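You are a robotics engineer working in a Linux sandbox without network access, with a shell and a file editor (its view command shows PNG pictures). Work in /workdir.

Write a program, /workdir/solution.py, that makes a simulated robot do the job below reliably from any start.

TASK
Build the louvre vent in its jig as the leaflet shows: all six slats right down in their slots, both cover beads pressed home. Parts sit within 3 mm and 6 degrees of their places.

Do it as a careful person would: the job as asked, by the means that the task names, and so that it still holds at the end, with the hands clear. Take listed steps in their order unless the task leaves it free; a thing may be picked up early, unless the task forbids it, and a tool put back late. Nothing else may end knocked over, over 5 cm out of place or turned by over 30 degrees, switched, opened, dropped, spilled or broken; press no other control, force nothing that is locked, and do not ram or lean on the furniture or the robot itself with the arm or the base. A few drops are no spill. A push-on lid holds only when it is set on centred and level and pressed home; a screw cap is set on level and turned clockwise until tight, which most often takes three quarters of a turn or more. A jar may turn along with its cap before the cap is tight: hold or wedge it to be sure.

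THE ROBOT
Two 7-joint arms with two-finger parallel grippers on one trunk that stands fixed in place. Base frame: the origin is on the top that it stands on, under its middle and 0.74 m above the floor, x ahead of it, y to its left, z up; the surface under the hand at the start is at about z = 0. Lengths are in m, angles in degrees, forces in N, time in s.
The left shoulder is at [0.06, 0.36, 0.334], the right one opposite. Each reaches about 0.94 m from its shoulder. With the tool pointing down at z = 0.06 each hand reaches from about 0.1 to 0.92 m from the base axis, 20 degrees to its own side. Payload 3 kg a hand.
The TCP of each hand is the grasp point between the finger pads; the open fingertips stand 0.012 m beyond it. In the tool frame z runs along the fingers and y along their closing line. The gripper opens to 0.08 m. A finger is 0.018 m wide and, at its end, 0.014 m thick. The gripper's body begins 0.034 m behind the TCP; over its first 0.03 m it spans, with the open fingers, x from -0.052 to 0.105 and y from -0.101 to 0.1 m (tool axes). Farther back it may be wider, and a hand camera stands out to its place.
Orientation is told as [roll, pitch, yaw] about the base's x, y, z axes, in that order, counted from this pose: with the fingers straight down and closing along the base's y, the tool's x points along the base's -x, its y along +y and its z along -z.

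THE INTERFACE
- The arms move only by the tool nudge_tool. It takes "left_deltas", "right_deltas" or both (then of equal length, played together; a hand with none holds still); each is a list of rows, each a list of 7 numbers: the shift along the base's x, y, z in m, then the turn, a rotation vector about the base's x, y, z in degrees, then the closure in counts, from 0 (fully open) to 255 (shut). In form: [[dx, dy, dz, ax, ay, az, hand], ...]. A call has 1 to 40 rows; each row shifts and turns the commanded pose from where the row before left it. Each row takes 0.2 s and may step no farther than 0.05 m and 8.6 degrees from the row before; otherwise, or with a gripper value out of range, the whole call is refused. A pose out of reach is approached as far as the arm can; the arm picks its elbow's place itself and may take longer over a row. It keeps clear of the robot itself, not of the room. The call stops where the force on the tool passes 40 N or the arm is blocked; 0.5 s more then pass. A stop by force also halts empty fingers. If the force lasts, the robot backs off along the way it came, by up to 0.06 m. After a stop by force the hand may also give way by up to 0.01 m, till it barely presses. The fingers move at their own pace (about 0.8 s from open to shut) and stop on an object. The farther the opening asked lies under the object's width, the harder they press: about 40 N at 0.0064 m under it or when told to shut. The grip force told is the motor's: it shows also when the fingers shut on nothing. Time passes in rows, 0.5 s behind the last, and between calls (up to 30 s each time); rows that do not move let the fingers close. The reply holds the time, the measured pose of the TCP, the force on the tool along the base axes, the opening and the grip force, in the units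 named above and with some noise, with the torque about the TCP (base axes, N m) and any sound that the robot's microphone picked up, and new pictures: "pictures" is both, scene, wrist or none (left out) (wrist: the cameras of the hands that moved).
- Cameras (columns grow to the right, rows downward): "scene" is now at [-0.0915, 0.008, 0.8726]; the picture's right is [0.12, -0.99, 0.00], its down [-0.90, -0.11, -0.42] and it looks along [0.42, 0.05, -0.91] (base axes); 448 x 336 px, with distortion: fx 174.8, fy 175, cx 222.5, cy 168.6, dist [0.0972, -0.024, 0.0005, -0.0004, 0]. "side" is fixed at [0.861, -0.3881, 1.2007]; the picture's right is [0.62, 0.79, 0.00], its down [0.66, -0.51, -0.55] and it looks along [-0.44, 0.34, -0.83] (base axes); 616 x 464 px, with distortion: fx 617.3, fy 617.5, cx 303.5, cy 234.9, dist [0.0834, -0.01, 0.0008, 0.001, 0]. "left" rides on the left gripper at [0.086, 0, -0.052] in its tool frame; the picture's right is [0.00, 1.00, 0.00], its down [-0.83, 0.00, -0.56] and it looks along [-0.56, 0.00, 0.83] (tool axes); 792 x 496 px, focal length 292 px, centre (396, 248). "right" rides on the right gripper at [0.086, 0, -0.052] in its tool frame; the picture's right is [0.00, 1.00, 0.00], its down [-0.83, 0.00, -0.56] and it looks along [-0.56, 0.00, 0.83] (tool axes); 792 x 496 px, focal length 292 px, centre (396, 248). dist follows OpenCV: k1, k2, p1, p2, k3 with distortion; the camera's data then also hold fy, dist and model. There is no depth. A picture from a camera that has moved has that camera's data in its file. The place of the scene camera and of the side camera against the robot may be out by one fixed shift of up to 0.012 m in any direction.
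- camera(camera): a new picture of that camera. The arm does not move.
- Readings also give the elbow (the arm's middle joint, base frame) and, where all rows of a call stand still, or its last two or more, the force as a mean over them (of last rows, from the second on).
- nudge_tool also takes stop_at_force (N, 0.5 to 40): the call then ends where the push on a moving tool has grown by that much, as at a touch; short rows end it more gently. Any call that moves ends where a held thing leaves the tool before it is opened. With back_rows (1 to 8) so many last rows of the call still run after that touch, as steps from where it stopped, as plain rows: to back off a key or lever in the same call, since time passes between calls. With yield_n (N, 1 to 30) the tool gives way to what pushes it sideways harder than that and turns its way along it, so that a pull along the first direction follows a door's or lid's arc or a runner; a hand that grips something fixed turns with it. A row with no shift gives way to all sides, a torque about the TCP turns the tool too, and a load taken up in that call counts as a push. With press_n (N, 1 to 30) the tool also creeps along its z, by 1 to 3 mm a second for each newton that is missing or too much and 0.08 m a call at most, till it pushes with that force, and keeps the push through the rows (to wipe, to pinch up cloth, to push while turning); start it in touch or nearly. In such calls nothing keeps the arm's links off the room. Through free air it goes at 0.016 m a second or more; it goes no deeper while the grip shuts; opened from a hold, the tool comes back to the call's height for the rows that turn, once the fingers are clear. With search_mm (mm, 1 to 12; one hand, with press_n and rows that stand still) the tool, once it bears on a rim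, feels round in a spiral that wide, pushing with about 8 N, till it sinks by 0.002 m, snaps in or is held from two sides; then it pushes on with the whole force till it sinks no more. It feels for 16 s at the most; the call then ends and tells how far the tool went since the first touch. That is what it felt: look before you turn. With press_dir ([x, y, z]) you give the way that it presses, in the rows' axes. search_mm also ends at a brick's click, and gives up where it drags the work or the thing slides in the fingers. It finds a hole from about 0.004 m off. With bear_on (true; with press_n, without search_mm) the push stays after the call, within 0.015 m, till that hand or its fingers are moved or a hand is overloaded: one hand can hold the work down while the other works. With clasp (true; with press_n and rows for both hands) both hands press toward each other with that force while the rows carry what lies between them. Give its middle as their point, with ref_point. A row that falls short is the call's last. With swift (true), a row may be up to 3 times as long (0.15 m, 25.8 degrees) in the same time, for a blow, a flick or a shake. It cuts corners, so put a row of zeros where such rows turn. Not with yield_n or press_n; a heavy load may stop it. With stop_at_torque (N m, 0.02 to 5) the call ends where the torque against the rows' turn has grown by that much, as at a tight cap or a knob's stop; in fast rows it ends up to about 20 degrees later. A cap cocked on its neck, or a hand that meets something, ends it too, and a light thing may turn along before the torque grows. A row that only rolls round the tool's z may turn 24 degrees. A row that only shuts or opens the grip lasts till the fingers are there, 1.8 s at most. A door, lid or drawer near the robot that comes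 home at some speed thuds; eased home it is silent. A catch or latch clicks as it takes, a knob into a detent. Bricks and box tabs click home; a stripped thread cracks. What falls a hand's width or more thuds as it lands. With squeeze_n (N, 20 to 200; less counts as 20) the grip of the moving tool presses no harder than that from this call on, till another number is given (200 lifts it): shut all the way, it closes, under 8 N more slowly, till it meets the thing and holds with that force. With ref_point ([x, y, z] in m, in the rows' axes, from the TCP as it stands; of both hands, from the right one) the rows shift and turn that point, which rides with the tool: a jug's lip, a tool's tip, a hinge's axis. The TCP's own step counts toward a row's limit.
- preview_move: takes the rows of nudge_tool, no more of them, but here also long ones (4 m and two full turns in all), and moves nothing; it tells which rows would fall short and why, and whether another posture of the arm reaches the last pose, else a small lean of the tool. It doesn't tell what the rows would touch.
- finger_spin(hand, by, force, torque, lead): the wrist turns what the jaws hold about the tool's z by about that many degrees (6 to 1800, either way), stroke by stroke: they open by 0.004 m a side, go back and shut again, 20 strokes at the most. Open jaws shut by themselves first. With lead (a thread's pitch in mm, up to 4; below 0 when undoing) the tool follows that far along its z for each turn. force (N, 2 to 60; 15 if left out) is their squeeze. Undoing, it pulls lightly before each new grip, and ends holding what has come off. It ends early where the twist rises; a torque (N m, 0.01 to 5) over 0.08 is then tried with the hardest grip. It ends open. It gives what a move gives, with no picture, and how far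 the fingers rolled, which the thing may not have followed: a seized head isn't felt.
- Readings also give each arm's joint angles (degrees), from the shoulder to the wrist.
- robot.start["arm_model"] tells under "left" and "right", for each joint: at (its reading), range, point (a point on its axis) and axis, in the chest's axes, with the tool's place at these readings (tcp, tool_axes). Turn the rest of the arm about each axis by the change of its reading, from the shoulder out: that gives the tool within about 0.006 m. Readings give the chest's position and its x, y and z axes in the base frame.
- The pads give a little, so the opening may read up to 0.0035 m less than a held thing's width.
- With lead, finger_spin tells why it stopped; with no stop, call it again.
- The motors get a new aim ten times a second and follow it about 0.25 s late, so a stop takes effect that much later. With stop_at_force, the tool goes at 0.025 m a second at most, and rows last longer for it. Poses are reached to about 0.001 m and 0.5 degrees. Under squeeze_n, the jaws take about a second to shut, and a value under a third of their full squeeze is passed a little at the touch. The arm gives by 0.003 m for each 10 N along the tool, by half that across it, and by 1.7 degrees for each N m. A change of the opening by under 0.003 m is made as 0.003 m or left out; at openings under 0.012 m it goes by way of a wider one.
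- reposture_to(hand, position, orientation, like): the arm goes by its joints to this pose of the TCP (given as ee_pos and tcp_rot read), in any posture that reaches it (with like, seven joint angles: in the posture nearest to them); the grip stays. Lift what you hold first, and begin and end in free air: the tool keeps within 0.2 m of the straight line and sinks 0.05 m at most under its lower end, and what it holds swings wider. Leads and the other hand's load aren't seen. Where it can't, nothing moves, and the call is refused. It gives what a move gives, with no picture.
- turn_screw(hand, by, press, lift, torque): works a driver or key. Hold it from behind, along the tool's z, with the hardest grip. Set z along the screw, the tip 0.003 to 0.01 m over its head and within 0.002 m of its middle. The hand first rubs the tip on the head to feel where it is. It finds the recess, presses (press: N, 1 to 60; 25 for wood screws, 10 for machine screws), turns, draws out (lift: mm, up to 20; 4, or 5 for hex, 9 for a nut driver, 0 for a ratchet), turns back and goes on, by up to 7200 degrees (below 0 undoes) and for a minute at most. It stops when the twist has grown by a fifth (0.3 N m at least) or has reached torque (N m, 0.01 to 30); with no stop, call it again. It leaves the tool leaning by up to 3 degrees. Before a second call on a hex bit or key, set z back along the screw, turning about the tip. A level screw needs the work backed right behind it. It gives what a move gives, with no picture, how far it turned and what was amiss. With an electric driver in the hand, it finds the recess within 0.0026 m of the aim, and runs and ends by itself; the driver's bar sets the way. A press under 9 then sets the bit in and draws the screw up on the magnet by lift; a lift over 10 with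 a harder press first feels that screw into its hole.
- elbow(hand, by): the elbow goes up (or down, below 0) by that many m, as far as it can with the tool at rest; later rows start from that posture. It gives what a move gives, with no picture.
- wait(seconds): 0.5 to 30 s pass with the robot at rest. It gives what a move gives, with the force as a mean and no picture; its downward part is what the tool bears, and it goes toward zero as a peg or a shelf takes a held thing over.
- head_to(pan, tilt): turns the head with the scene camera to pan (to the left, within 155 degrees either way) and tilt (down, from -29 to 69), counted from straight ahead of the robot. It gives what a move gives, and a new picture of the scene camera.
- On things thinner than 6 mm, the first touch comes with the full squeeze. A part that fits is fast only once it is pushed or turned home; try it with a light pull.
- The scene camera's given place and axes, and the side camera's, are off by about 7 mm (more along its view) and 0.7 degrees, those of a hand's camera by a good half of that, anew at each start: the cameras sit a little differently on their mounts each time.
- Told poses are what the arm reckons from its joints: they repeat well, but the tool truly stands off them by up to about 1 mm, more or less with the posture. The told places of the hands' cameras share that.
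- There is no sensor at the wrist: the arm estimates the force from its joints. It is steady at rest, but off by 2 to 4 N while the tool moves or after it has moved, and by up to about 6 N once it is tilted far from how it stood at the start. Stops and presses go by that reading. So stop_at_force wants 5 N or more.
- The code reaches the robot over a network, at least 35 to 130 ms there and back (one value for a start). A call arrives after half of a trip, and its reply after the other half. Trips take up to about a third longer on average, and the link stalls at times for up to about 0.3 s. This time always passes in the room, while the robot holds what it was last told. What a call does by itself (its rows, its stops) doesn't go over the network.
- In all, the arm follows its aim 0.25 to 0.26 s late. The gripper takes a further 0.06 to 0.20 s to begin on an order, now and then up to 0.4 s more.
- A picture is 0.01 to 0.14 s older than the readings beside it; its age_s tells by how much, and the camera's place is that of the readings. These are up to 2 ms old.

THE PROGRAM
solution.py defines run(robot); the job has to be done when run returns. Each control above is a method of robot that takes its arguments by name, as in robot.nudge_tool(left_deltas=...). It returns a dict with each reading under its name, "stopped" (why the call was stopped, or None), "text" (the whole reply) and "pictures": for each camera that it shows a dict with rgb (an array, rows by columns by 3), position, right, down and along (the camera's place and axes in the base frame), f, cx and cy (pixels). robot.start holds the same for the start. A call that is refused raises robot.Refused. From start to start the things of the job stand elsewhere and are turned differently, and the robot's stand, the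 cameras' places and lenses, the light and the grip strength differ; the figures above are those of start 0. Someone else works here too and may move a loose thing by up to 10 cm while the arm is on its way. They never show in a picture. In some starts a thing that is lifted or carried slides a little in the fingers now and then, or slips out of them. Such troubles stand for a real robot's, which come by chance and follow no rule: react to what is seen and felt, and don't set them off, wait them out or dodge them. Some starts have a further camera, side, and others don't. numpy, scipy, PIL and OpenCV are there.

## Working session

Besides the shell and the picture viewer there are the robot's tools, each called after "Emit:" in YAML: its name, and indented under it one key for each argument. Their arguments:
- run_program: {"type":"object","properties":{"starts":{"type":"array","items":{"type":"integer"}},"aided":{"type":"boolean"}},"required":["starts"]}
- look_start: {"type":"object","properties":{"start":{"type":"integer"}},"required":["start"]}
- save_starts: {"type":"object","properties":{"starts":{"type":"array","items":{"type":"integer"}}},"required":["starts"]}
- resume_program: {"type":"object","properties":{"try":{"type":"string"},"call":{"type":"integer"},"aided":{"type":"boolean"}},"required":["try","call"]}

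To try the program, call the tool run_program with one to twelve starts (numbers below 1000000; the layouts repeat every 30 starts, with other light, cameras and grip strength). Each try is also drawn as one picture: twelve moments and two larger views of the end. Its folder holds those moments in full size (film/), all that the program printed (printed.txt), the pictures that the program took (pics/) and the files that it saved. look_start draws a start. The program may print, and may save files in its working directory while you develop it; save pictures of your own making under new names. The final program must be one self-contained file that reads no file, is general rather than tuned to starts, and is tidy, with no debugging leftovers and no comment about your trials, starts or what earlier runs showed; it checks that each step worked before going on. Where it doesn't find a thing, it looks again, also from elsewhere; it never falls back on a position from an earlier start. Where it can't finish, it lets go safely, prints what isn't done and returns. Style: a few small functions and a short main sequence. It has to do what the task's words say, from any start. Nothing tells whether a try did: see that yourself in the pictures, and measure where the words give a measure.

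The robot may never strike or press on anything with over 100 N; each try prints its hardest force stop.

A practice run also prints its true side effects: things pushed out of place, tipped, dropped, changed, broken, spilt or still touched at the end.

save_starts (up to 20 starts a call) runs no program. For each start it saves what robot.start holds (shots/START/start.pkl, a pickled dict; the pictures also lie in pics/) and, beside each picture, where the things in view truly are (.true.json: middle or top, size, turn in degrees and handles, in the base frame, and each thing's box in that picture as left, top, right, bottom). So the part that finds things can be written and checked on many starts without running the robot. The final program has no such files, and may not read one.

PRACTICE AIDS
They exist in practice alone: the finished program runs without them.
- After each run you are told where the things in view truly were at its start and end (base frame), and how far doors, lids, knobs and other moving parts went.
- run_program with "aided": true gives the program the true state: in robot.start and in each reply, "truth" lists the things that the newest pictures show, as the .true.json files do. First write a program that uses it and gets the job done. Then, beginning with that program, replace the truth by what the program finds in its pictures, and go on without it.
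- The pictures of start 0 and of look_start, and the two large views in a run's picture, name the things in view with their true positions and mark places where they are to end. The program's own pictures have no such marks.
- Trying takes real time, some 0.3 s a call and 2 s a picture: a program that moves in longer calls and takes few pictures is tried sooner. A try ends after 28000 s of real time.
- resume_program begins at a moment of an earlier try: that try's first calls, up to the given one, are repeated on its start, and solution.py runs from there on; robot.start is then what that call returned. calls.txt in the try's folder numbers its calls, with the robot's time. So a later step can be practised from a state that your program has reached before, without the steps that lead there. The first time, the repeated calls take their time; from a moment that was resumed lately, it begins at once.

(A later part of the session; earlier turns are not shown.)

```bash
cd /workdir/dev && cat src/main.py
```

```text
"""Builds the louvre vent: six slats into the frame's sloping slots, then a cover bead onto each rail."""
import contextlib
import itertools

import cv2
import numpy as np
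from scipy.optimize import least_squares
from scipy.spatial.transform import Rotation

# The kit, in metres. The frame's origin is the middle of its top face, its slots slope down toward +y.
# Slats and beads have their origin in the middle, x along their length and y across the faces that are gripped.
FRAME_TOP = 0.056
FRAME_OUTER, FRAME_INNER = (0.089, 0.118), (0.059, 0.099)
SLOTS = 0.0567 - 0.029 * np.arange(6)
SLOT_MOUTH, SLOT_DEPTH = 0.00935, 0.007
HOLE, HOLE_RADIUS = (0.074, 0.085), 0.00315


def pose(at=(0, 0, 0), roll=0, pitch=0, yaw=0):
    m = np.eye(4)
    m[:3, :3] = Rotation.from_euler("xyz", [roll, pitch, yaw], degrees=True).as_matrix()
    m[:3, 3] = at
    return m


def shifted(m, by):
    """The pose moved by six numbers: mm along and degrees about its own axes."""
    step = pose(np.asarray(by[:3]) / 1000)
    step[:3, :3] = Rotation.from_rotvec(by[3:], degrees=True).as_matrix()
    return m @ step


def offset(a, b):
    """The six numbers that shift pose a to pose b."""
    d = np.linalg.inv(a) @ b
    return np.r_[d[:3, 3] * 1000, Rotation.from_matrix(d[:3, :3]).as_rotvec(degrees=True)]


def apply(m, points):
    return np.asarray(points) @ m[:3, :3].T + m[:3, 3]


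class View:
    """A hand camera's picture; mount is the correction to the camera's told place."""

    def __init__(self, picture, mount):
        red, _, blue = cv2.GaussianBlur(picture["rgb"].astype(np.float32), (0, 0), 0.7).transpose(2, 0, 1)
        self.wood = red - 0.7 * blue
        self.tint = (red - blue) / (red + blue + 150)
        self.told = pose(picture["position"])
        axes = np.column_stack([picture[k] for k in ("right", "down", "along")])
        self.told[:3, :3] = Rotation.from_matrix(axes).as_matrix()
        self.lens = np.array([[picture["f"], 0, picture["cx"] - 0.5], [0, picture["f"], picture["cy"] - 0.5], [0, 0, 1]])
        self.finger_row = picture["cy"] + 0.21 * picture["f"]
        self.mount = mount

    def matrix(self, body):
        return self.lens @ (np.linalg.inv(shifted(self.told, self.mount)) @ body)[:3]

    def project(self, body, points):
        m = self.matrix(body)
        p = points @ m[:, :3].T + m[:, 3]
        return p[:, :2] / np.maximum(p[:, 2:], 1e-3)


def along_edges(edges, spacing=0.004):
    """Points along straight edges, and the edges' directions."""
    points, directions = [], []
    for a, b in np.asarray(edges, float):
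        length = np.linalg.norm(b - a)
        n = max(2, int(length / spacing)) if length > 0.0025 else 0
        points += [a + (b - a) * (i + 1) / (n + 1) for i in range(n)]
        directions += [(b - a) / length] * n
    return np.array(points), np.array(directions)


def frame_outline():
    """The edges of the frame's top face, each with the wood on its left as seen from above."""
    (ox, oy), (ix, iy), half = FRAME_OUTER, FRAME_INNER, SLOT_MOUTH / 2
    rail = [p for y in SLOTS for p in ((ix, y + half), (ix + SLOT_DEPTH, y + half), (ix + SLOT_DEPTH, y - half), (ix, y - half))]
    rail = [(ix, iy)] + rail + [(ix, -iy)]
    loops = [[(ox, oy), (-ox, oy), (-ox, -oy), (ox, -oy)], rail + [(-x, y) for x, y in rail[::-1]]]
    points, directions = along_edges([((*a, 0), (*b, 0)) for loop in loops for a, b in zip(loop, loop[1:] + loop[:1])])
    a = np.linspace(0, 2 * np.pi, 12, endpoint=False)
    ring, tangents = np.c_[np.cos(a), np.sin(a), 0 * a], np.c_[np.sin(a), -np.cos(a), 0 * a]
    holes = [HOLE_RADIUS * ring + (sx * HOLE[0], sy * HOLE[1], 0) for sx in (-1, 1) for sy in (-1, 1)]
    return np.vstack([points] + holes), np.vstack([directions] + [tangents] * 4)


class Frame:
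    half = (*FRAME_OUTER, 0)
    edges = frame_outline()

    def outline(self, view, body):
        return self.edges


class Part:
    """A wooden box with chamfered edges."""

    def __init__(self, name, half, chamfer):
        self.name, self.half = name, np.array(half)
        self.corners = np.array([(self.half - chamfer * (1 - face)) * signs
                                 for face in np.eye(3) for signs in itertools.product((-1, 1), repeat=3)])

    def outline(self, view, body):
        hull = cv2.convexHull(view.project(body, self.corners).astype(np.float32), clockwise=True, returnPoints=False)[:, 0]
        return along_edges(np.stack([self.corners[hull], self.corners[np.roll(hull, -1)]], 1), 0.003)


FRAME = Frame()
SLAT = Part("slat", (0.0655, 0.003, 0.020), 0.0015)
BEAD = Part("bead", (0.118, 0.015, 0.0055), 0.0005)


def find_edges(view, shape, body, reach):
    """For the outline's points in sight: where the wood ends within reach pixels of each, and whether it does."""
    points, directions = shape.outline(view, body)
    at = view.project(body, points)
    tangent = view.project(body, points + 1e-4 * directions) - at
    tangent /= np.linalg.norm(tangent, axis=1, keepdims=True) + 1e-9
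    normal = tangent[:, ::-1] * (-1, 1)
    steps = np.arange(-reach - 1, reach + 1.1, 0.5)
    lines = at[:, None] + steps[:, None] * normal[:, None]
    profile = sum(cv2.remap(view.wood, (lines + k * tangent[:, None]).astype(np.float32), None, cv2.INTER_LINEAR,
                            borderMode=cv2.BORDER_REPLICATE) for k in (-1.5, 0, 1.5)) / 3
    drop = profile[:, :-2] - profile[:, 2:]
    best = np.argmax(drop[:, 1:-1], axis=1)
    before, peak, after = (drop[np.arange(len(at)), best + k] for k in range(3))
    found = steps[best + 2] + 0.25 * (before - after) / np.minimum(before - 2 * peak + after, -1e-6)
    seen = np.all((at > 4) & (at < (view.wood.shape[1] - 5, view.finger_row)), axis=1)
    sharp = (peak > 3) & (peak >= before) & (peak >= after)
    return points[seen], normal[seen], (at + found[:, None] * normal)[seen], sharp[seen]


def fit(views, shape, guess, slack, reaches=(8, 4, 2, 2), calibrate=False):
    """Lays the shape's outline on the edges in the pictures. Gives its pose and the share of the outline that is borne out.

    slack is how far the guess may be off (mm, degrees). With calibrate, the views' common mount is fitted too.
    """
    x = np.r_[np.zeros(6), views[0].mount if calibrate else []]
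    scale = np.r_[slack, [4, 4, 8, 0.5, 0.5, 0.5]][:len(x)]

    def misses(x):
        if calibrate:
            views[0].mount[:] = x[6:]
        body = shifted(guess, x[:6])
        return np.concatenate([((v.project(body, p) - at) * n).sum(1)[ok] for v, (p, n, at, ok) in zip(views, edges)])

    for reach in reaches:
        edges = [find_edges(v, shape, shifted(guess, x[:6]), reach) for v in views]
        soft = reach / 4
        x = least_squares(lambda x: np.r_[0.4 * np.arctan(misses(x) / soft), x / scale], x, x_scale=scale, max_nfev=12).x
    return shifted(guess, x[:6]), np.sum(np.abs(misses(x)) < 1) / max(sum(len(e[0]) for e in edges), 20)


def search(view, half, around, reach, yaws, count=1):
    """The poses within reach (x, y) of around, at its height, where a wooden rectangle of this half size stands out most."""
    cell, rim, margin = 0.002, 3, 9
    hx, hy = (int(round(h / cell)) for h in half[:2])
    pad = max(hx, hy) + margin
    n = int(max(reach) / cell)
    cuts = np.linspace(-hx, hx, 5).astype(int)
    grid = np.array([[0, cell, -(n + pad) * cell], [cell, 0, -(n + pad) * cell], [0, 0, 0], [0, 0, 1]])

    def mean(x0, x1, y0, y1):
        (x0, x1), (y0, y1) = sorted((x0, x1)), sorted((y0, y1))
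        s = [sums[pad + i:pad + i + 2 * n + 1, pad + j:pad + j + 2 * n + 1] for i in (x0, x1) for j in (y0, y1)]
        return (s[0] - s[1] - s[2] + s[3]) / ((x1 - x0) * (y1 - y0))

    peaks = []
    for yaw in yaws:
        plane = around @ pose(yaw=yaw)
        sums = cv2.integral(cv2.warpPerspective(view.tint, view.matrix(plane) @ grid, (2 * (n + pad) + 1,) * 2,
                                                flags=cv2.INTER_LINEAR | cv2.WARP_INVERSE_MAP, borderMode=cv2.BORDER_REPLICATE))
        sides = [mean(s * (hx - rim), s * hx, -hy, hy) - mean(s * hx, s * (hx + margin), -hy, hy) for s in (-1, 1)]
        sides += [mean(a, b, s * (hy - rim), s * hy) - mean(a, b, s * hy, s * (hy + margin)) for s in (-1, 1) for a, b in zip(cuts, cuts[1:])]
        score = (np.min(sides, 0) + 0.5 * np.mean(sides, 0)).astype(np.float32)
        for i, j in np.argwhere((score == cv2.dilate(score, np.ones((15, 15)))) & (score > 0.03)):
            peaks.append((score[i, j], plane @ pose(((i - n - 0.5) * cell, (j - n - 0.5) * cell, 0))))
    found = []
    for _, peak in sorted(peaks, key=lambda p: -p[0]):
        apart = all(np.any(np.abs(offset(f, peak)[:2]) > 1000 * np.array(half[:2]) + 20) for f in found)
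        if len(found) < count and apart and np.all(np.abs(offset(around, peak)[:2]) < 1000 * np.array(reach)):
            found.append(peak)
    return found


BOARD_TOP = -0.036
SLAT_REST, BEAD_REST = BOARD_TOP + 0.023, BOARD_TOP + 0.0175
BEAD_TIPPED = 34
SLAT_GRIP, BEAD_GRIP = pose((0, 0, 0.023), pitch=17), pose((0, 0, 0.0115), pitch=20)
FINGERTIPS = pose((0, 0, 0.0146), pitch=10)
CAMERA = (-0.086, 0, 0.052)
TRIES = 6


class Trouble(Exception):
    """A step has not worked out."""


def raised(m, height):
    return pose((0, 0, height)) @ m


def heading(m):
    return np.degrees(np.arctan2(m[1, 0], m[0, 0]))


def level(m, toward=0):
    """The pose set level, and turned end for end if that brings its yaw nearer to toward."""
    return pose(m[:3, 3], yaw=toward + (heading(m) - toward + 90) % 180 - 90)


class Hand:
    def __init__(self, robot, side):
        self.robot, self.side, self.sign = robot, side, 1 if side == "left" else -1
        self.mount = np.zeros(6)
        self.closure = 0
        self.held_width, self.taken_at = 0, None
        self.snapped = False
        self.read(robot.start)
        self.aim = self.pose

    def read(self, reply):
        self.reply = reply
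        self.pose = pose(reply[self.side + "_ee_pos"], *reply[self.side + "_tcp_rot"])
        self.opening = reply[self.side + "_opening"]
        self.snapped |= any(line.startswith("heard") and "snap" in line for line in reply["text"].splitlines())

    def send(self, rows, **options):
        """Plays the rows and tells whether something stopped them."""
        self.read(self.robot.nudge_tool(**{self.side + "_deltas": [[*map(float, r), self.closure] for r in rows]}, **options))
        if self.reply["stopped"]:
            self.aim = self.pose
        if self.held_width and self.opening < self.held_width / 2:
            self.held_width = 0
            raise Trouble("the part slipped out of the fingers")
        return bool(self.reply["stopped"])

    def rest(self, rows=1, **options):
        return self.send([[0] * 6] * rows, **options)

    def step(self, target, pace=0.04, rest=0, **options):
        """One straight move. It counts from the commanded pose, round which the measured one scatters, in whole tenths of a mm."""
        shift = target[:3, 3] - self.aim[:3, 3]
        turn = Rotation.from_matrix(target[:3, :3] @ self.aim[:3, :3].T).as_rotvec(degrees=True)
        n = int(min(36, max(np.linalg.norm(shift) / pace, np.linalg.norm(turn) / 8) + 1))
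        rows = np.diff(np.c_[np.linspace(0, shift, n + 1).round(4), np.linspace(0, turn, n + 1).round(2)], axis=0)
        stopped = self.send([*rows] + [[0] * 6] * rest, **options)
        self.aim = self.pose if stopped or self.miss(target) > 1.5 else shifted(target, 0.25 * offset(target, self.pose))
        return stopped

    def miss(self, target):
        """How far (mm) the tool, or a point a few cm from it, is off the target."""
        d = offset(self.pose, target)
        return max(np.linalg.norm(d[:3]), np.linalg.norm(d[3:]))

    def move(self, target, **options):
        for _ in range(3):
            if self.step(target, **options):
                raise Trouble(f"the {self.side} hand was stopped on its way")
            if self.miss(target) < 1.5:
                return
        if self.miss(target) > 3:
            raise Trouble(f"the {self.side} hand does not reach its aim")

    def rise(self, height):
        self.move(raised(self.aim, height), pace=0.01)

    def view(self):
        self.rest(2, pictures="wrist")
        return View(self.reply["pictures"][self.side], self.mount)

    def view_from(self, target):
        self.move(target, rest=2, pictures="wrist")
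        return View(self.reply["pictures"][self.side], self.mount)

    def look(self, spot, distance):
        """A picture from this far along the spot's z, with the spot well clear of the fingers."""
        return self.view_from(spot @ pose((0, 0, distance), pitch=20) @ np.linalg.inv(pose(CAMERA)))

    def shut(self, width=0):
        """Shuts the fingers and tells whether they have met a part of this width."""
        self.closure = 255
        self.rest()
        self.held_width = width if abs(self.opening - width) < 0.004 else 0
        return self.held_width > 0

    def let_go(self):
        self.held_width, self.closure = 0, int(255 * max(0, 1 - (self.opening + 0.015) / 0.08))
        self.rest()

    def take(self, part, grip, width):
        """Picks up the part and gives the hand's pose against it; the pads settle it across its width."""
        self.closure = int(255 * (1 - (width + 0.02) / 0.08))
        self.move(raised(part @ grip, 0.04), rest=2)
        self.move(part @ grip, pace=0.004, stop_at_force=10)
        if not self.shut(width):
            self.let_go()
            raise Trouble("the fingers did not close on the part")
        self.taken_at = self.pose
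        self.rise(0.065)
        return shifted(grip, offset(part @ grip, self.taken_at) * (1, 0, 1, 0, 1, 0))

    def set_down(self, place):
        self.move(raised(place, 0.065))
        self.move(raised(place, 0.02), pace=0.01)
        self.step(raised(place, -0.001), pace=0.002, stop_at_force=6)
        self.let_go()
        self.rise(0.065)

    def withdraw(self):
        """Gets clear of the work, and takes what is held back to where it came from."""
        with contextlib.suppress(Trouble):
            self.step(raised(self.pose, max(0.02, FRAME_TOP + 0.07 - self.pose[2, 3])), pace=0.01)
            if self.held_width:
                self.set_down(self.taken_at)

    def park(self):
        home = pose((0.42, 0.44 * self.sign, 0.34), pitch=17)
        if self.miss(home) > 10:
            self.step(raised(self.pose, max(0, 0.33 - self.pose[2, 3])))
            self.step(home)


def find_frame(hand):
    for place in ((0.35, 0), (0.35, 0.2 * hand.sign), (0.35, -0.2 * hand.sign), (0.5, 0)):
        around = pose((*place, FRAME_TOP))
        for rough in search(hand.look(around, 0.38), FRAME.half, around, (0.15, 0.3), range(-90, 90, 3), count=2):
            view = hand.look(rough, 0.32)
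            for guess in search(view, FRAME.half, rough, (0.03, 0.03), range(-4, 5)):
                fits = [fit([view], FRAME, guess @ pose(yaw=yaw), [8, 8, 12, 0.3, 0.3, 2], (12, 8, 4, 2, 2)) for yaw in (0, 180)]
                frame, support = max(fits, key=lambda f: f[1])
                if support > 0.6:
                    return frame, view
    raise Trouble("the frame is not to be seen")


def calibrate(hand):
    """Finds the frame, and how the hand's camera sits on its mount, from views turned and tilted about the frame."""
    def refit():
        flat = pose((*frame[:2, 3], FRAME_TOP), yaw=heading(frame))
        return fit(views, FRAME, flat, [8, 8, 1, 0.1, 0.1, 2], (14, 8, 4, 2, 2), calibrate=True)

    hand.mount[:] = 0
    frame, view = find_frame(hand)
    views, s = [view], hand.sign
    frame, support = refit()
    for turn in (pose((0, 0.12 * s, 0.02)), pose((0, 0, 0.02), yaw=-30 * s), pose(yaw=-90 * s), pose(roll=28)):
        views.append(hand.look(level(frame) @ turn, 0.2))
        frame, support = refit()
    if support < 0.6:
        raise Trouble(f"the {hand.side} camera's views of the frame do not agree")
    return frame


def refresh(frame, view):
    """Follows the frame, which has some play in its jig."""
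    found, support = fit([view], FRAME, frame, [2, 2, 1, 0.03, 0.03, 0.5], (12, 6, 3, 2))
    if support > 0.35:
        frame[:] = found


def find_slat(hand, frame):
    for side, distance in ((hand.sign, 0.2), (hand.sign, 0.3), (-hand.sign, 0.25)):
        around = level(frame) @ pose((0, 0.25 * side, SLAT_REST + 0.018))
        found = search(hand.look(around, distance), SLAT.half, around, (0.04, 0.1), range(-9, 10, 3), count=4)
        for rough in sorted(found, key=lambda g: abs(offset(frame, g)[1])):
            view = hand.look(rough, 0.15)
            for guess in search(view, SLAT.half, rough, (0.04, 0.016), range(-3, 4)):
                slat, support = fit([view], SLAT, raised(guess, -0.018), [3, 3, 1, 0.5, 0.3, 2])
                if support > 0.88:
                    return slat
    raise Trouble("no upright slat is to be seen")


def slat_in_slot(frame, slot, proud=0):
    return frame @ pose((0, SLOTS[slot], 0), roll=45) @ pose((0, 0, proud - 0.0238))


def slat_at_mouth(frame, slot, back):
    """A slat leaning less than its slot, back by this much from where its edge wedges in the slot's mouth."""
    lean = 31
    skew = np.radians(45 - lean)
    wedge = 0.0015 + (SLOT_MOUTH * np.sqrt(0.5) - 2 * SLAT.half[1] * np.cos(skew)) / np.sin(skew)
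    lip = np.array([0, SLOTS[slot] + SLOT_MOUTH / 2, 0]) + back * np.sqrt(0.5) * np.array([0, -1, 1])
    return frame @ pose(lip, roll=lean) @ pose((0, -SLAT.half[1], SLAT.half[2] - wedge))


def holding(goal, grip):
    """The hand's pose that brings a part, held with this grip, to the goal."""
    return (goal if goal[0, 0] > 0 else goal @ pose(yaw=180)) @ grip


def look_at_slot(hand, frame, slot):
    """How far the slat in the slot stands proud at its higher end, or None if the slot is empty."""
    view = hand.look(level(frame @ pose((0, SLOTS[slot], 0))), 0.18)
    refresh(frame, view)
    fits = [fit([view], SLAT, slat_in_slot(frame, slot, proud), [0.1, 0.1, 3, 0.1, 2, 0.1], (4, 2, 2)) for proud in np.arange(0, 0.036, 0.004)]
    slat, support = max(fits, key=lambda f: f[1])
    off = offset(slat_in_slot(frame, slot), slat)
    return off[2] / 1000 + SLAT.half[0] * abs(np.radians(off[4])) if support > 0.25 else None


def insert_slat(hand, frame, slot):
    """Sets a slat's lower edge in the slot's mouth and lets it slide down."""
    def at(back, aside=0):
        return pose((aside, 0.0004, 0)) @ holding(slat_at_mouth(frame, slot, back), grip)

    top = level(find_slat(hand, frame) @ pose((0, 0, 0.018)))
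    grip = hand.take(raised(top, -0.018), SLAT_GRIP, 2 * SLAT.half[1])
    view = hand.view_from(pose((0.014, 0, 0.012)) @ at(0.016) @ pose(pitch=3))
    refresh(frame, view)
    slat, _ = fit([view], SLAT, hand.pose @ np.linalg.inv(grip), [0.1, 2, 0.7, 0.3, 0.1, 0.3], (10, 5, 2, 2))
    grip = np.linalg.inv(slat) @ hand.pose
    for back, aside in ((0.016, 0), (0.011, -0.0012), (0.011, 0.0012)):
        hand.move(at(back, aside), pace=0.02)
        hand.step(at(0, aside), pace=0.001, stop_at_force=6)
        if hand.miss(at(0, aside)) < 4.5:
            hand.let_go()
            hand.rest(2)
            if not hand.shut(2 * SLAT.half[1]):
                return hand.rise(0.03)
    hand.move(at(0.016), pace=0.004)
    raise Trouble("the slat does not enter its slot")


def push_slat(hand, frame, slot, proud):
    """Pushes the slat down along its slot with the shut fingertips."""
    start, end = (level(slat_in_slot(frame, slot, p) @ pose((0, 0.003, SLAT.half[2] + 0.001))) @ FINGERTIPS for p in (proud + 0.01, -0.002))
    hand.shut()
    hand.move(raised(start, 0.02))
    hand.move(start, pace=0.01)
    hand.step(end, pace=0.0015, stop_at_force=10)
    hand.rise(0.03)


def fit_slat(hand, frame, slot):
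    proud = look_at_slot(hand, frame, slot)
    if proud is None:
        insert_slat(hand, frame, slot)
        proud = look_at_slot(hand, frame, slot)
    if proud is not None and proud > 0.0018:
        push_slat(hand, frame, slot, proud)
        proud = look_at_slot(hand, frame, slot)
    if proud is None or proud > 0.0018:
        raise Trouble("the slat is not down in its slot")


def find_bead(hand, frame):
    for side, distance in ((hand.sign, 0.3), (hand.sign, 0.38), (-hand.sign, 0.35)):
        around = level(frame) @ pose((0, 0.33 * side, BEAD_REST + 0.004))
        for guess in search(hand.look(around, distance), BEAD.half, around, (0.11, 0.16), range(-90, 90, 2), count=2):
            views = [hand.look(guess @ pose((0, aside, 0)), 0.28) for aside in (0.1, -0.1, 0)]
            rests = [pose((0, 0, -0.004))] + [pose((0, 0, -0.0085), roll=s * BEAD_TIPPED) for s in (-1, 1)]
            bead, support = max((fit(views, BEAD, guess @ rest, [4, 4, 2, 2, 1, 2]) for rest in rests), key=lambda f: f[1])
            if support > 0.85:
                return bead
    raise Trouble("no loose bead is to be seen")


def bead_on_rail(hand, frame, rail):
    return level(frame @ pose((rail * HOLE[0], 0, BEAD.half[2]), yaw=90), -90 * hand.sign)


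def place_bead(hand, frame, rail):
    """Sets a bead on the rail with both dowels in their holes."""
    def held(view):
        return fit([view], BEAD, hand.pose @ np.linalg.inv(grip), [0.1, 2, 3, 0.1, 2, 1], (10, 5, 2, 2))[0]

    grip = hand.take(level(find_bead(hand, frame)), BEAD_GRIP, 2 * BEAD.half[1])
    hand.move(level(frame) @ pose((0, 0.12 * hand.sign, 0.06)) @ grip)
    hand.snapped = False
    for _ in range(3):
        view = hand.view_from(raised(bead_on_rail(hand, frame, rail), 0.028) @ grip @ pose(pitch=3))
        refresh(frame, view)
        grip = np.linalg.inv(held(view)) @ hand.pose
        home = bead_on_rail(hand, frame, rail)
        hand.move(raised(home, 0.013) @ grip, pace=0.02)
        hand.step(raised(home, 0.002) @ grip, pace=0.001, stop_at_force=5)
        if offset(home, hand.pose @ np.linalg.inv(grip))[2] > 3.5:
            hand.rest(5, press_n=8, press_dir=[0, 0, -1], search_mm=3)
        off = offset(home, held(hand.view()))
        if hand.snapped or off[2] + 1000 * HOLE[1] * abs(np.radians(off[4])) < 5:
            hand.let_go()
            return hand.rise(0.035)
        hand.rise(0.012)
    raise Trouble("the bead's dowels do not find their holes")


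def press_bead(hand, frame, rail):
    """Presses the bead home over each dowel."""
    hand.shut()
    for along in (0.07, -0.07):
        touch = bead_on_rail(hand, frame, rail) @ pose((along, 0, BEAD.half[2])) @ FINGERTIPS
        hand.move(raised(touch, 0.015))
        hand.step(raised(touch, -0.002), pace=0.0015, stop_at_force=6)
        hand.rest(12, press_n=30, press_dir=[0, 0, -1])
        hand.rise(0.02)
    if not hand.snapped:
        raise Trouble("the bead has not snapped home")


def keep_trying(step, hand, *args):
    for _ in range(TRIES):
        try:
            return step(hand, *args)
        except (Trouble, hand.robot.Refused) as trouble:
            print(f"{step.__name__}: {trouble}")
            hand.withdraw()
    raise Trouble(f"{step.__name__} has failed {TRIES} times")


def run(robot):
    left, right = Hand(robot, "left"), Hand(robot, "right")
    other, frames = {left: right, right: left}, {}
    to_do = [(f"slat {slot + 1}", fit_slat, left if slot < 3 else right, slot) for slot in range(6)]
    for name, hand, rail in (("far", left, 1), ("near", right, -1)):
        to_do += [(f"placing the {name} bead", place_bead, hand, rail), (f"pressing the {name} bead", press_bead, hand, rail)]
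    try:
        right.park()
        for hand in (right, left):
            other[hand].park()
            frames[hand] = keep_trying(calibrate, hand)
        while to_do:
            _, step, hand, place = to_do[0]
            other[hand].park()
            keep_trying(step, hand, frames[hand], place)
            to_do.pop(0)
    except Trouble as trouble:
        print(f"Stopped, as {trouble}. Not done: {', '.join(name for name, *_ in to_do)}.")
    left.park()
    right.park()
```

```bash
cd /workdir/dev && cat mk.sh && cat devtail.py && cat show.py && ls /workdir /workdir/runs | head -80
```

```text
#!/bin/bash
cd /workdir; cat dev/src/main.py dev/devtail.py > solution.py; python3 -c "import ast;ast.parse(open('solution.py').read())"


# ---- dev instrumentation ----
import sys as _sys, time as _time, re as _re, pickle as _pickle, traceback as _tb
np.set_printoptions(suppress=True, linewidth=220, precision=2)
_LOG = open('log.txt', 'w'); _N = [0]; _T = [None]; _FITS = []
def _log(*a): __builtins_print(*a, file=_LOG); _LOG.flush()
__builtins_print = print
def print(*a):
    __builtins_print('c%d' % _N[0], *a); _log('##', *a)
class _Rob:
    def __init__(s, r): s.r = r; s.start = r.start; s.Refused = r.Refused
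    def __getattr__(s, name):
        def call(**kw):
            o = getattr(s.r, name)(**kw); _N[0] += 1
            side = 'left' if 'left_deltas' in kw or kw.get('hand') == 'left' else 'right'
            rows = kw.get(side + '_deltas', [[0] * 7])
            extra = [l for l in o['text'].split('\n') if l.startswith('heard') or 'went since' in l or 'short' in l]
            st = _re.sub(r'the force on the tool changed by as much.*', 'TOUCH', o['stopped'] or '')[:110]
            _log(_N[0], side[0], name[:5], 't%.0f' % o['time_s'], 'n%d g%d' % (len(rows), rows[-1][6]), ','.join(k[:5] for k in kw if 'deltas' not in k), (np.array(o[side + '_ee_pos']) * 1000).round(1), o[side + '_tcp_rot'],
                 'F', o[side + '_ft_force'], 'T', o[side + '_torque'], 'op%.1f' % (o[side + '_opening'] * 1000), np.round(o[side + '_joint angles']).astype(int), st, *extra)
            if o.get('truth'): _T[0] = o['truth']
            for p in o.get('pictures', {}).values(): p['call'] = _N[0]
            return o
        return call
_vi = View.__init__
def _vinit(s, picture, mount): _vi(s, picture, mount); s.call = picture.get('call')
View.__init__ = _vinit
_fit = fit
def fit(views, shape, guess, slack, *a, **k):
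    m0 = views[0].mount.copy()
    p, sup = _fit(views, shape, guess, slack, *a, **k)
    name = getattr(shape, 'name', 'frame'); tr = ''
    c = [t for t in _T[0] or [] if t['name'] in ('louvre ' + name, 'cover ' + name)]
    if c:
        t = min(c, key=lambda t: np.linalg.norm(t['centre'] - p[:3, 3])); q = apply(p, (0, 0, dict(frame=-.018, slat=0, bead=-.0045)[name]))
        tr = 'ERR %s true yaw %s tilt %s' % (((q - t['centre']) * 1000).round(1), t['yaw'], t['tilt'])
    _log('   fit', name, [v.call for v in views], 'sup %.2f' % sup, 'moved', offset(guess, p), 'at', (p[:3, 3] * 1000).round(1), Rotation.from_matrix(p[:3, :3]).as_euler('xyz', degrees=True).round(1), tr, ('mount %s' % views[0].mount) if k.get('calibrate') else '')
    _FITS.append(dict(calls=[v.call for v in views], name=name, guess=guess.copy(), slack=slack, a=a, k=k, mount=m0, pose=p.copy(), sup=sup))
    return p, sup
_las = look_at_slot
def look_at_slot(hand, frame, slot):
    global _log
    keep = _log; lines = []; _log = lambda *a: (lines.append(a) if a[0] == '   fit' and a[1] == 'slat' else keep(*a))
    try: r = _las(hand, frame, slot)
    finally: _log = keep
    best = max(lines, key=lambda a: a[3])
    _log('   SLOT', slot, 'proud', None if r is None else round(r * 1000, 1), 'sups', ' '.join(a[3][4:] for a in lines), best[-2])
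    return r
_search = search
_SEARCH = []
def search(view, *a, **k):
    _SEARCH.append((view.call, view.mount.copy(), a, k)); _pickle.dump(_SEARCH, open('search.pkl', 'wb'))
    r = _search(view, *a, **k); _log('   search', view.call, [(p[:2, 3] * 1000).round().tolist() for p in r]); return r
_run = run
def run(robot):
    try: _run(_Rob(robot))
    except Exception: _log(_tb.format_exc()); raise
    finally: _pickle.dump(_FITS, open('fits.pkl', 'wb'))
"""show.py RUN ncols scale call... : pictures with the fits made on them"""
from tv import *
import pickle,main as V
run=sys.argv[1]; n=int(sys.argv[2]); sc=float(sys.argv[3]); cp=callpics(run); F=pickle.load(open(f'/workdir/runs/{run}/fits.pkl','rb')); ims=[]
for c in map(int,sys.argv[4:]):
    pic=load(cp[c]); fs=[f for f in F if c in f['calls']]
    best={}
    for f in fs:
        if f['name'] not in best or f['sup']>=best[f['name']]['sup']-(1 if f['name']=='frame' else 0): best[f['name']]=f
    m=fs[-1]['mount'] if fs else np.zeros(6)
    im=draw(V,pic,V.View(pic,m),[(getattr(V,k.upper()),f['pose']) for k,f in best.items()])
    im=cv2.resize(im,None,fx=sc,fy=sc,interpolation=cv2.INTER_AREA if sc<1 else cv2.INTER_CUBIC); cv2.putText(im,str(c),(5,20),0,0.6,(255,255,0),2); ims.append(im)
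while len(ims)%n: ims.append(ims[0]*0)
save('/workdir/dev/t.png',np.vstack([np.hstack(ims[i:i+n]) for i in range(0,len(ims),n)]))
/workdir:
dev
pics
runs
shots
solution.py
start0

/workdir/runs:
002_start1
004_start0
005_start0
006_start0
007_start1
008_start1
009_start13
009_start14
009_start2
009_start28
009_start3
009_start7
010_start100
010_start101
010_start102
010_start103
010_start104
010_start105
010_start106
010_start107
010_start108
010_start109
010_start110
010_start111
011_start105
013_start105
014_start101
014_start105
015_start120
015_start121
015_start122
015_start123
015_start124
015_start125
015_start126
015_start127
015_start128
015_start129
015_start130
015_start131
016_start101
017_start101
```

```bash
cd /workdir/dev && sed -i 's/(score > 0.03)/(score > 0.04)/' src/main.py && ./mk.sh && echo ok
```

```text
ok
```

Emit:
run_program:
  starts: [101,131]
  aided: true

```text
start 101: the program ran to its end; ended at 334 s after 180 calls; force stops 1, the hardest at 50 N; side effects: none; picture: runs/018_start101/film.png
truly, at the start (base frame, m): louvre slat middle [0.36, 0.265, 0.043], turned -90.0 degrees; louvre slat middle [0.36, 0.315, 0.043], turned -90.0 degrees; louvre slat middle [0.36, 0.365, 0.043], turned -90.0 degrees; louvre slat middle [0.36, -0.125, 0.043], turned -90.0 degrees; louvre slat middle [0.36, -0.175, 0.043], turned -90.0 degrees; louvre slat middle [0.36, -0.225, 0.043], turned -90.0 degrees; cover bead middle [0.36, -0.3, 0.033], turned 0.0 degrees; cover bead middle [0.36, 0.44, 0.033], turned 0.0 degrees; louvre vent leaflet middle [0.636, 0.035, 0.133], turned -94.0 degrees; louvre frame middle [0.36, 0.07, 0.038], turned -90.0 degrees; louvre vent kit board middle [0.36, 0.07, 0.018], turned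 -90.0 degrees
truly, at the end (base frame, m): louvre slat middle [0.36, 0.144, 0.039], turned -90.0 degrees; louvre slat middle [0.36, 0.115, 0.039], turned -90.0 degrees; louvre slat middle [0.36, 0.086, 0.039], turned -90.0 degrees; louvre slat middle [0.36, 0.057, 0.039], turned -90.0 degrees; louvre slat middle [0.36, 0.028, 0.039], turned -90.0 degrees; louvre slat middle [0.36, -0.001, 0.039], turned -90.0 degrees; cover bead middle [0.286, 0.07, 0.057], turned 90.0 degrees; cover bead middle [0.434, 0.07, 0.057], turned -90.0 degrees; blue buffing cloth middle [0.351, 0.605, 0.018], its own corners [[0.242, 0.576, 0.001], [0.35, 0.602, 0.001], [0.471, 0.672, 0.001], [0.374, 0.541, 0.001]], 26% lying open
c137 press_bead: the left hand was stopped on its way

start 131: the program ran to its end; ended at 428 s after 232 calls; force stops 6, the hardest at 40 N; side effects: none; picture: runs/018_start131/film.png
truly, at the start (base frame, m): louvre slat middle [0.36, 0.265, 0.043], turned -90.0 degrees; louvre slat middle [0.36, 0.315, 0.043], turned -90.0 degrees; louvre slat middle [0.36, 0.365, 0.043], turned -90.0 degrees; louvre slat middle [0.36, -0.125, 0.043], turned -90.0 degrees; louvre slat middle [0.36, -0.175, 0.043], turned -90.0 degrees; louvre slat middle [0.36, -0.225, 0.043], turned -90.0 degrees; cover bead middle [0.36, -0.3, 0.033], turned 0.0 degrees; cover bead middle [0.36, 0.44, 0.033], turned 0.0 degrees; louvre vent leaflet middle [0.636, 0.035, 0.133], turned -94.0 degrees; louvre frame middle [0.36, 0.07, 0.038], turned -90.0 degrees; louvre vent kit board middle [0.36, 0.07, 0.018], turned -90.0 degrees
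truly, at the end (base frame, m): louvre slat middle [0.36, 0.143, 0.039], turned -90.0 degrees; louvre slat middle [0.36, 0.114, 0.039], turned -90.0 degrees; louvre slat middle [0.36, 0.085, 0.039], turned -90.0 degrees; louvre slat middle [0.36, 0.056, 0.039], turned -90.0 degrees; louvre slat middle [0.36, 0.027, 0.039], turned -90.0 degrees; louvre slat middle [0.36, -0.002, 0.039], turned -90.0 degrees; cover bead middle [0.286, 0.07, 0.057], turned 90.0 degrees; cover bead middle [0.434, 0.069, 0.057], turned -90.0 degrees; blue buffing cloth middle [0.351, 0.605, 0.018], its own corners [[0.242, 0.576, 0.001], [0.35, 0.602, 0.001], [0.471, 0.672, 0.001], [0.374, 0.541, 0.001]], 26% lying open
c110 fit_slat: the slat does not enter its slot
c154 press_bead: the left hand was stopped on its way
c160 press_bead: the left hand was stopped on its way
c166 press_bead: the left hand was stopped on its way
c177 press_bead: the left hand was stopped on its way
c183 press_bead: the left hand was stopped on its way
c218 press_bead: the right hand was stopped on its way
```

```bash
cd /workdir/runs && cut -c1-230 018_start131/log.txt | sed -n '/^10[0-9] /,/^11[3-4] /p' | head -40; echo ......; cut -c1-260 018_start131/log.txt | sed -n '/^14[0-9] /,/^168 /p' | head -60
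```

```text
100 r nudge t185 n11 g172 stop_ [ 359.7 -224.7   65.1] [-0.2, 16.9, -0.2] F [-0.5, 0.0, 1.4] T [0.05, -0.16, -0.12] op26.0 [ 16   7   7 158  10  31  13] 
101 r nudge t187 n1 g255  [ 359.7 -224.7   65.1] [-0.2, 16.9, -0.2] F [-0.5, 0.1, 1.4] T [0.06, -0.14, -0.13] op4.9 [ 16   7   7 158  10  31  13] 
102 r nudge t188 n7 g255  [ 359.4 -224.4  129.9] [-0.2, 17.0, -0.2] F [0.1, 0.6, -0.4] T [-0.13, -0.02, -0.14] op4.9 [ 15  -6   7 158  10  44  14] 
103 r nudge t190 n7 g255 pictu [373.9 -45.4 109.9] [32.5, 16.8, 10.6] F [1.1, 0.3, 0.1] T [-0.02, 0.01, -0.14] op4.7 [ 22  11  15 144  58  40 -20] 
   fit frame [103] sup 0.93 moved [ 0.31  0.19  0.05  0.   -0.   -0.1 ] at [359.8  71.5  55. ] [ 0. -0.  0.] ERR [-0.1  0.5 -1. ] true yaw -90.0 tilt 0 
   fit slat [103] sup 0.47 moved [ 0.01 -0.22 -0.11  0.    0.   -0.01] at [372.6 -33.6  89.8] [31.   2.4  1.6] ERR [-0.4 -1.6  3.8] true yaw -90.0 tilt 31 
104 r nudge t191 n1 g255  [359.9 -45.2  97.7] [31.9, 14.3, 9.0] F [0.9, 0.3, -0.3] T [-0.05, -0.05, -0.15] op4.7 [ 22  12  17 146  64  35 -24] 
105 r nudge t195 n16 g255 stop_ [360.4 -37.6  90.4] [31.9, 14.1, 8.9] F [0.7, -0.6, -0.2] T [0.08, -0.05, -0.27] op4.7 [ 23  13  18 145  65  34 -24] stopped in row 14 (right hand): TOUCH
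106 r nudge t195 n1 g255  [359.  -41.5  94.2] [32.1, 14.5, 8.9] F [1.9, 0.7, -0.8] T [0.04, 0.1, -0.18] op4.7 [ 23  12  17 146  65  34 -24] 
107 r nudge t198 n11 g255 stop_ [358.7 -37.6  90.3] [32.2, 14.5, 8.9] F [0.5, 0.5, 0.7] T [-0.04, -0.09, -0.14] op4.7 [ 23  13  18 145  65  34 -24] stopped in row 8 (right hand): TOUCH
108 r nudge t198 n1 g255  [360.7 -41.8  94.3] [32.2, 14.7, 9.1] F [-1.1, 0.6, 0.4] T [-0.07, 0.09, -0.18] op4.7 [ 22  12  17 146  64  35 -24] 
109 r nudge t200 n11 g255 stop_ [361.1 -38.4  90.7] [32.2, 14.5, 9.0] F [-0.3, 0.1, 1.2] T [-0.01, -0.08, -0.21] op4.7 [ 23  13  17 145  65  34 -24] stopped in row 7 (right hand): TOUCH
110 r nudge t202 n3 g255  [360.4 -45.1  98.2] [32.1, 14.5, 8.9] F [1.2, 0.6, 0.6] T [-0.13, 0.05, -0.19] op4.7 [ 22  12  17 146  64  35 -24] 
## fit_slat: the slat does not enter its slot
111 r nudge t203 n3 g255  [360.2 -45.3 126. ] [32.1, 14.6, 9.0] F [2.9, 0.5, -0.4] T [0.1, 0.11, -0.12] op4.7 [ 22   6  17 147  61  38 -19] 
112 r nudge t204 n5 g255  [ 359.8 -225.3  130.3] [-0.2, 16.8, 0.0] F [1.4, 0.6, 0.4] T [-0.15, 0.09, -0.13] op4.7 [ 13  -6   9 158  10  43  14] 
113 r nudge t206 n5 g255  [ 359.8 -224.7   84.9] [-0.2, 16.8, 0.1] F [-0.1, -0.8, 1.0] T [0.0, -0.18, -0.15] op4.7 [ 13   3   9 158  10  35  14] 
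......
140 l nudge t255 n1 g255  [360.  440.   49.3] [0.0, 20.1, 0.1] F [-1.1, -2.2, 3.5] T [-0.08, -0.05, -0.01] op29.1 [-18  10   4 158 -10  32  -4] 
141 l nudge t257 n7 g255  [359.7 439.5 114. ] [0.0, 20.1, 0.2] F [0.1, -0.8, -1.4] T [0.17, -0.06, 0.03] op29.1 [-18  -3   4 159  -6  44  -8] 
142 l nudge t260 n7 g255  [360.1 189.9 128.9] [0.0, 20.0, 0.1] F [-0.9, -1.1, -0.3] T [0.24, -0.17, 0.03] op29.1 [  4  -2  23 154  13  47  16] 
143 l nudge t263 n14 g255 pictu [434.4  70.  102.4] [-0.1, 22.9, -89.8] F [2.6, -0.9, -0.9] T [-0.08, 0.34, 0.2] op29.1 [ 11  22  31 129 -35  54 -21] 
   fit frame [143] sup 0.60 moved [-0.2  -0.73  0.04 -0.    0.   -0.31] at [360.   69.6  57. ] [ 0.  -0.1 -0.2] ERR [ 0.1 -0.4  1. ] true yaw -90.0 tilt 0 
   fit bead [143] sup 0.72 moved [-0.   -0.05 -0.06  0.   -0.11 -0.04] at [434.3  70.8  90.8] [ -0.1   2.7 -89.8] ERR [0.3 1.  0.3] true yaw -90.0 tilt 3 
144 l nudge t264 n1 g255  [434.1  69.2  87.7] [0.0, 20.4, -90.2] F [2.1, -0.7, -0.5] T [0.06, 0.33, 0.16] op29.1 [ 10  23  31 131 -36  50 -21] 
145 l nudge t266 n12 g255 stop_ [434.4  69.3  80. ] [0.0, 20.4, -90.2] F [1.2, -0.3, 0.1] T [0.07, 0.15, 0.16] op29.1 [ 11  24  30 130 -37  49 -20] stopped in row 10 (left hand): TOUCH
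146 l nudge t272 n5 g255 press,press,searc [433.4  70.1  74.3] [0.2, 20.2, -89.6] F [1.6, 0.2, 0.0] T [0.1, 0.0, 0.27] op29.1 [ 11  24  30 130 -38  48 -19] stopped in row 5 (left hand): it sank and bears again, or is held from two sides; the commanded pose is 
147 l nudge t273 n2 g255 pictu [433.4  70.2  74.2] [0.2, 20.2, -89.6] F [1.6, 0.0, 0.3] T [0.12, 0.0, 0.26] op29.1 [ 11  24  30 130 -38  48 -19] 
   fit bead [147] sup 0.93 moved [-0.   -0.18  0.23  0.   -0.1  -0.21] at [433.2  70.4  62.8] [  0.2  -0.1 -89.9] ERR [0.2 0.4 0.3] true yaw -90.0 tilt 0 
148 l nudge t274 n1 g114  [433.4  70.2  74.2] [0.2, 20.2, -89.6] F [1.2, 0.0, 0.0] T [0.14, 0.0, 0.23] op44.2 [ 11  24  30 130 -38  48 -19] 
149 l nudge t275 n4 g114  [433.5  69.9 109.5] [0.2, 20.2, -89.6] F [1.4, -1.0, -0.1] T [0.16, 0.13, 0.06] op44.2 [ 10  19  32 131 -33  51 -23] 
150 l nudge t276 n1 g255  [433.6  69.9 109.3] [0.2, 20.2, -89.6] F [1.4, -1.0, 0.0] T [0.15, 0.13, 0.06] op0.0 [ 10  19  32 131 -33  51 -23] 
151 l nudge t277 n2 g255  [433.8  -1.2  98.1] [-0.2, 10.3, -90.4] F [0.6, -0.5, 0.4] T [-0.04, 0.03, -0.04] op0.0 [ 12  25  34 126 -31  44 -22] 
152 l nudge t281 n12 g255 stop_ [433.9  -1.   82. ] [-0.1, 10.0, -90.3] F [0.0, -0.4, 2.0] T [0.17, 0.06, 0.1] op0.0 [ 12  27  32 126 -33  42 -21] stopped in row 12 (left hand): TOUCH
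153 l nudge t284 n12 g255 press,press [434.4  -1.8  80.7] [0.1, 9.7, -90.4] F [-6.1, 6.0, 29.1] T [0.03, 0.28, -0.03] op0.0 [ 12  28  32 126 -33  42 -21] 
154 l nudge t284 n3 g255  [434.4  -2.3  80.5] [0.0, 9.6, -90.5] F [-0.4, 0.2, 1.8] T [0.21, 0.17, 0.13] op0.3 [ 12  28  32 126 -33  42 -21] stopped in row 2 (left hand): the force on the tool passed its limit at 40 N (the readings are from after the  heard: sn
## press_bead: the left hand was stopped on its way
155 l nudge t286 n5 g255  [434.5  -2.1 125.8] [0.1, 9.6, -90.5] F [1.2, -0.1, -1.0] T [0.04, 0.12, 0.05] op0.0 [ 10  21  36 127 -28  46 -25] 
156 l nudge t287 n1 g255  [434.6  -2.  125.6] [0.1, 9.6, -90.4] F [1.1, -0.1, -0.9] T [0.04, 0.12, 0.05] op0.0 [ 10  22  36 127 -28  45 -25] 
157 l nudge t288 n1 g255  [434.1  -1.2  97.2] [0.1, 10.1, -90.4] F [0.6, -1.4, 0.6] T [0.15, 0.09, 0.06] op0.0 [ 12  25  33 127 -31  43 -22] 
158 l nudge t290 n12 g255 stop_ [434.   -1.4  81. ] [0.1, 10.2, -90.4] F [0.8, -0.9, -0.1] T [0.03, 0.08, 0.14] op0.0 [ 13  27  32 126 -33  42 -21] 
159 l nudge t294 n12 g255 press,press [434.6  -1.5  80.4] [0.3, 9.7, -90.1] F [-5.4, 8.5, 29.8] T [-0.14, 0.34, 0.11] op0.3 [ 13  28  32 126 -33  41 -20] 
160 l nudge t294 n3 g255  [434.5  -1.7  80.6] [0.2, 9.6, -90.1] F [1.3, -0.2, 2.2] T [0.15, 0.05, 0.25] op0.0 [ 13  27  32 126 -33  41 -20] stopped in row 2 (left hand): the force on the tool passed its limit at 40 N (the readings are from after the 
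## press_bead: the left hand was stopped on its way
161 l nudge t296 n5 g255  [434.8  -1.3 125.7] [0.3, 9.6, -90.1] F [-0.3, -0.7, -1.2] T [0.09, -0.1, 0.07] op0.0 [ 10  21  35 127 -28  45 -25] 
162 l nudge t297 n1 g255  [434.7  -1.5 125.4] [0.3, 9.7, -90.1] F [-0.4, -0.7, -1.2] T [0.07, -0.1, 0.07] op0.0 [ 10  21  35 127 -28  45 -25] 
163 l nudge t298 n1 g255  [434.6  -0.8  97.1] [-0.2, 9.8, -90.2] F [0.1, -0.9, 0.6] T [0.06, 0.1, 0.16] op0.0 [ 12  25  33 127 -31  43 -22] 
164 l nudge t300 n12 g255 stop_ [434.   -0.7  81. ] [-0.1, 9.8, -90.2] F [1.6, -0.8, 0.7] T [0.08, 0.16, 0.15] op0.0 [ 13  27  31 126 -33  42 -21] 
165 l nudge t303 n12 g255 press,press [434.8  -1.3  80.4] [0.1, 9.6, -90.3] F [-5.4, 8.3, 30.8] T [-0.12, 0.22, 0.05] op0.0 [ 13  27  31 126 -33  41 -21] 
166 l nudge t304 n3 g255  [434.6  -1.4  80.5] [0.0, 9.4, -90.3] F [0.7, -1.1, 1.1] T [0.12, 0.09, 0.12] op0.0 [ 13  27  31 126 -33  41 -21] stopped in row 2 (left hand): the force on the tool passed its limit at 40 N (the readings are from after the 
## press_bead: the left hand was stopped on its way
167 l nudge t306 n5 g255  [434.5  -1.3 125.5] [0.0, 9.4, -90.3] F [0.9, 0.2, -1.2] T [0.06, 0.01, 0.04] op0.0 [ 10  21  35 127 -27  45 -25] 
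168 l nudge t307 n1 g255  [434.7  -1.4 126.1] [0.0, 9.4, -90.3] F [0.7, -0.1, -1.1] T [0.09, 0.05, -0.02] op0.0 [ 10  21  35 127 -27  45 -25] 
```

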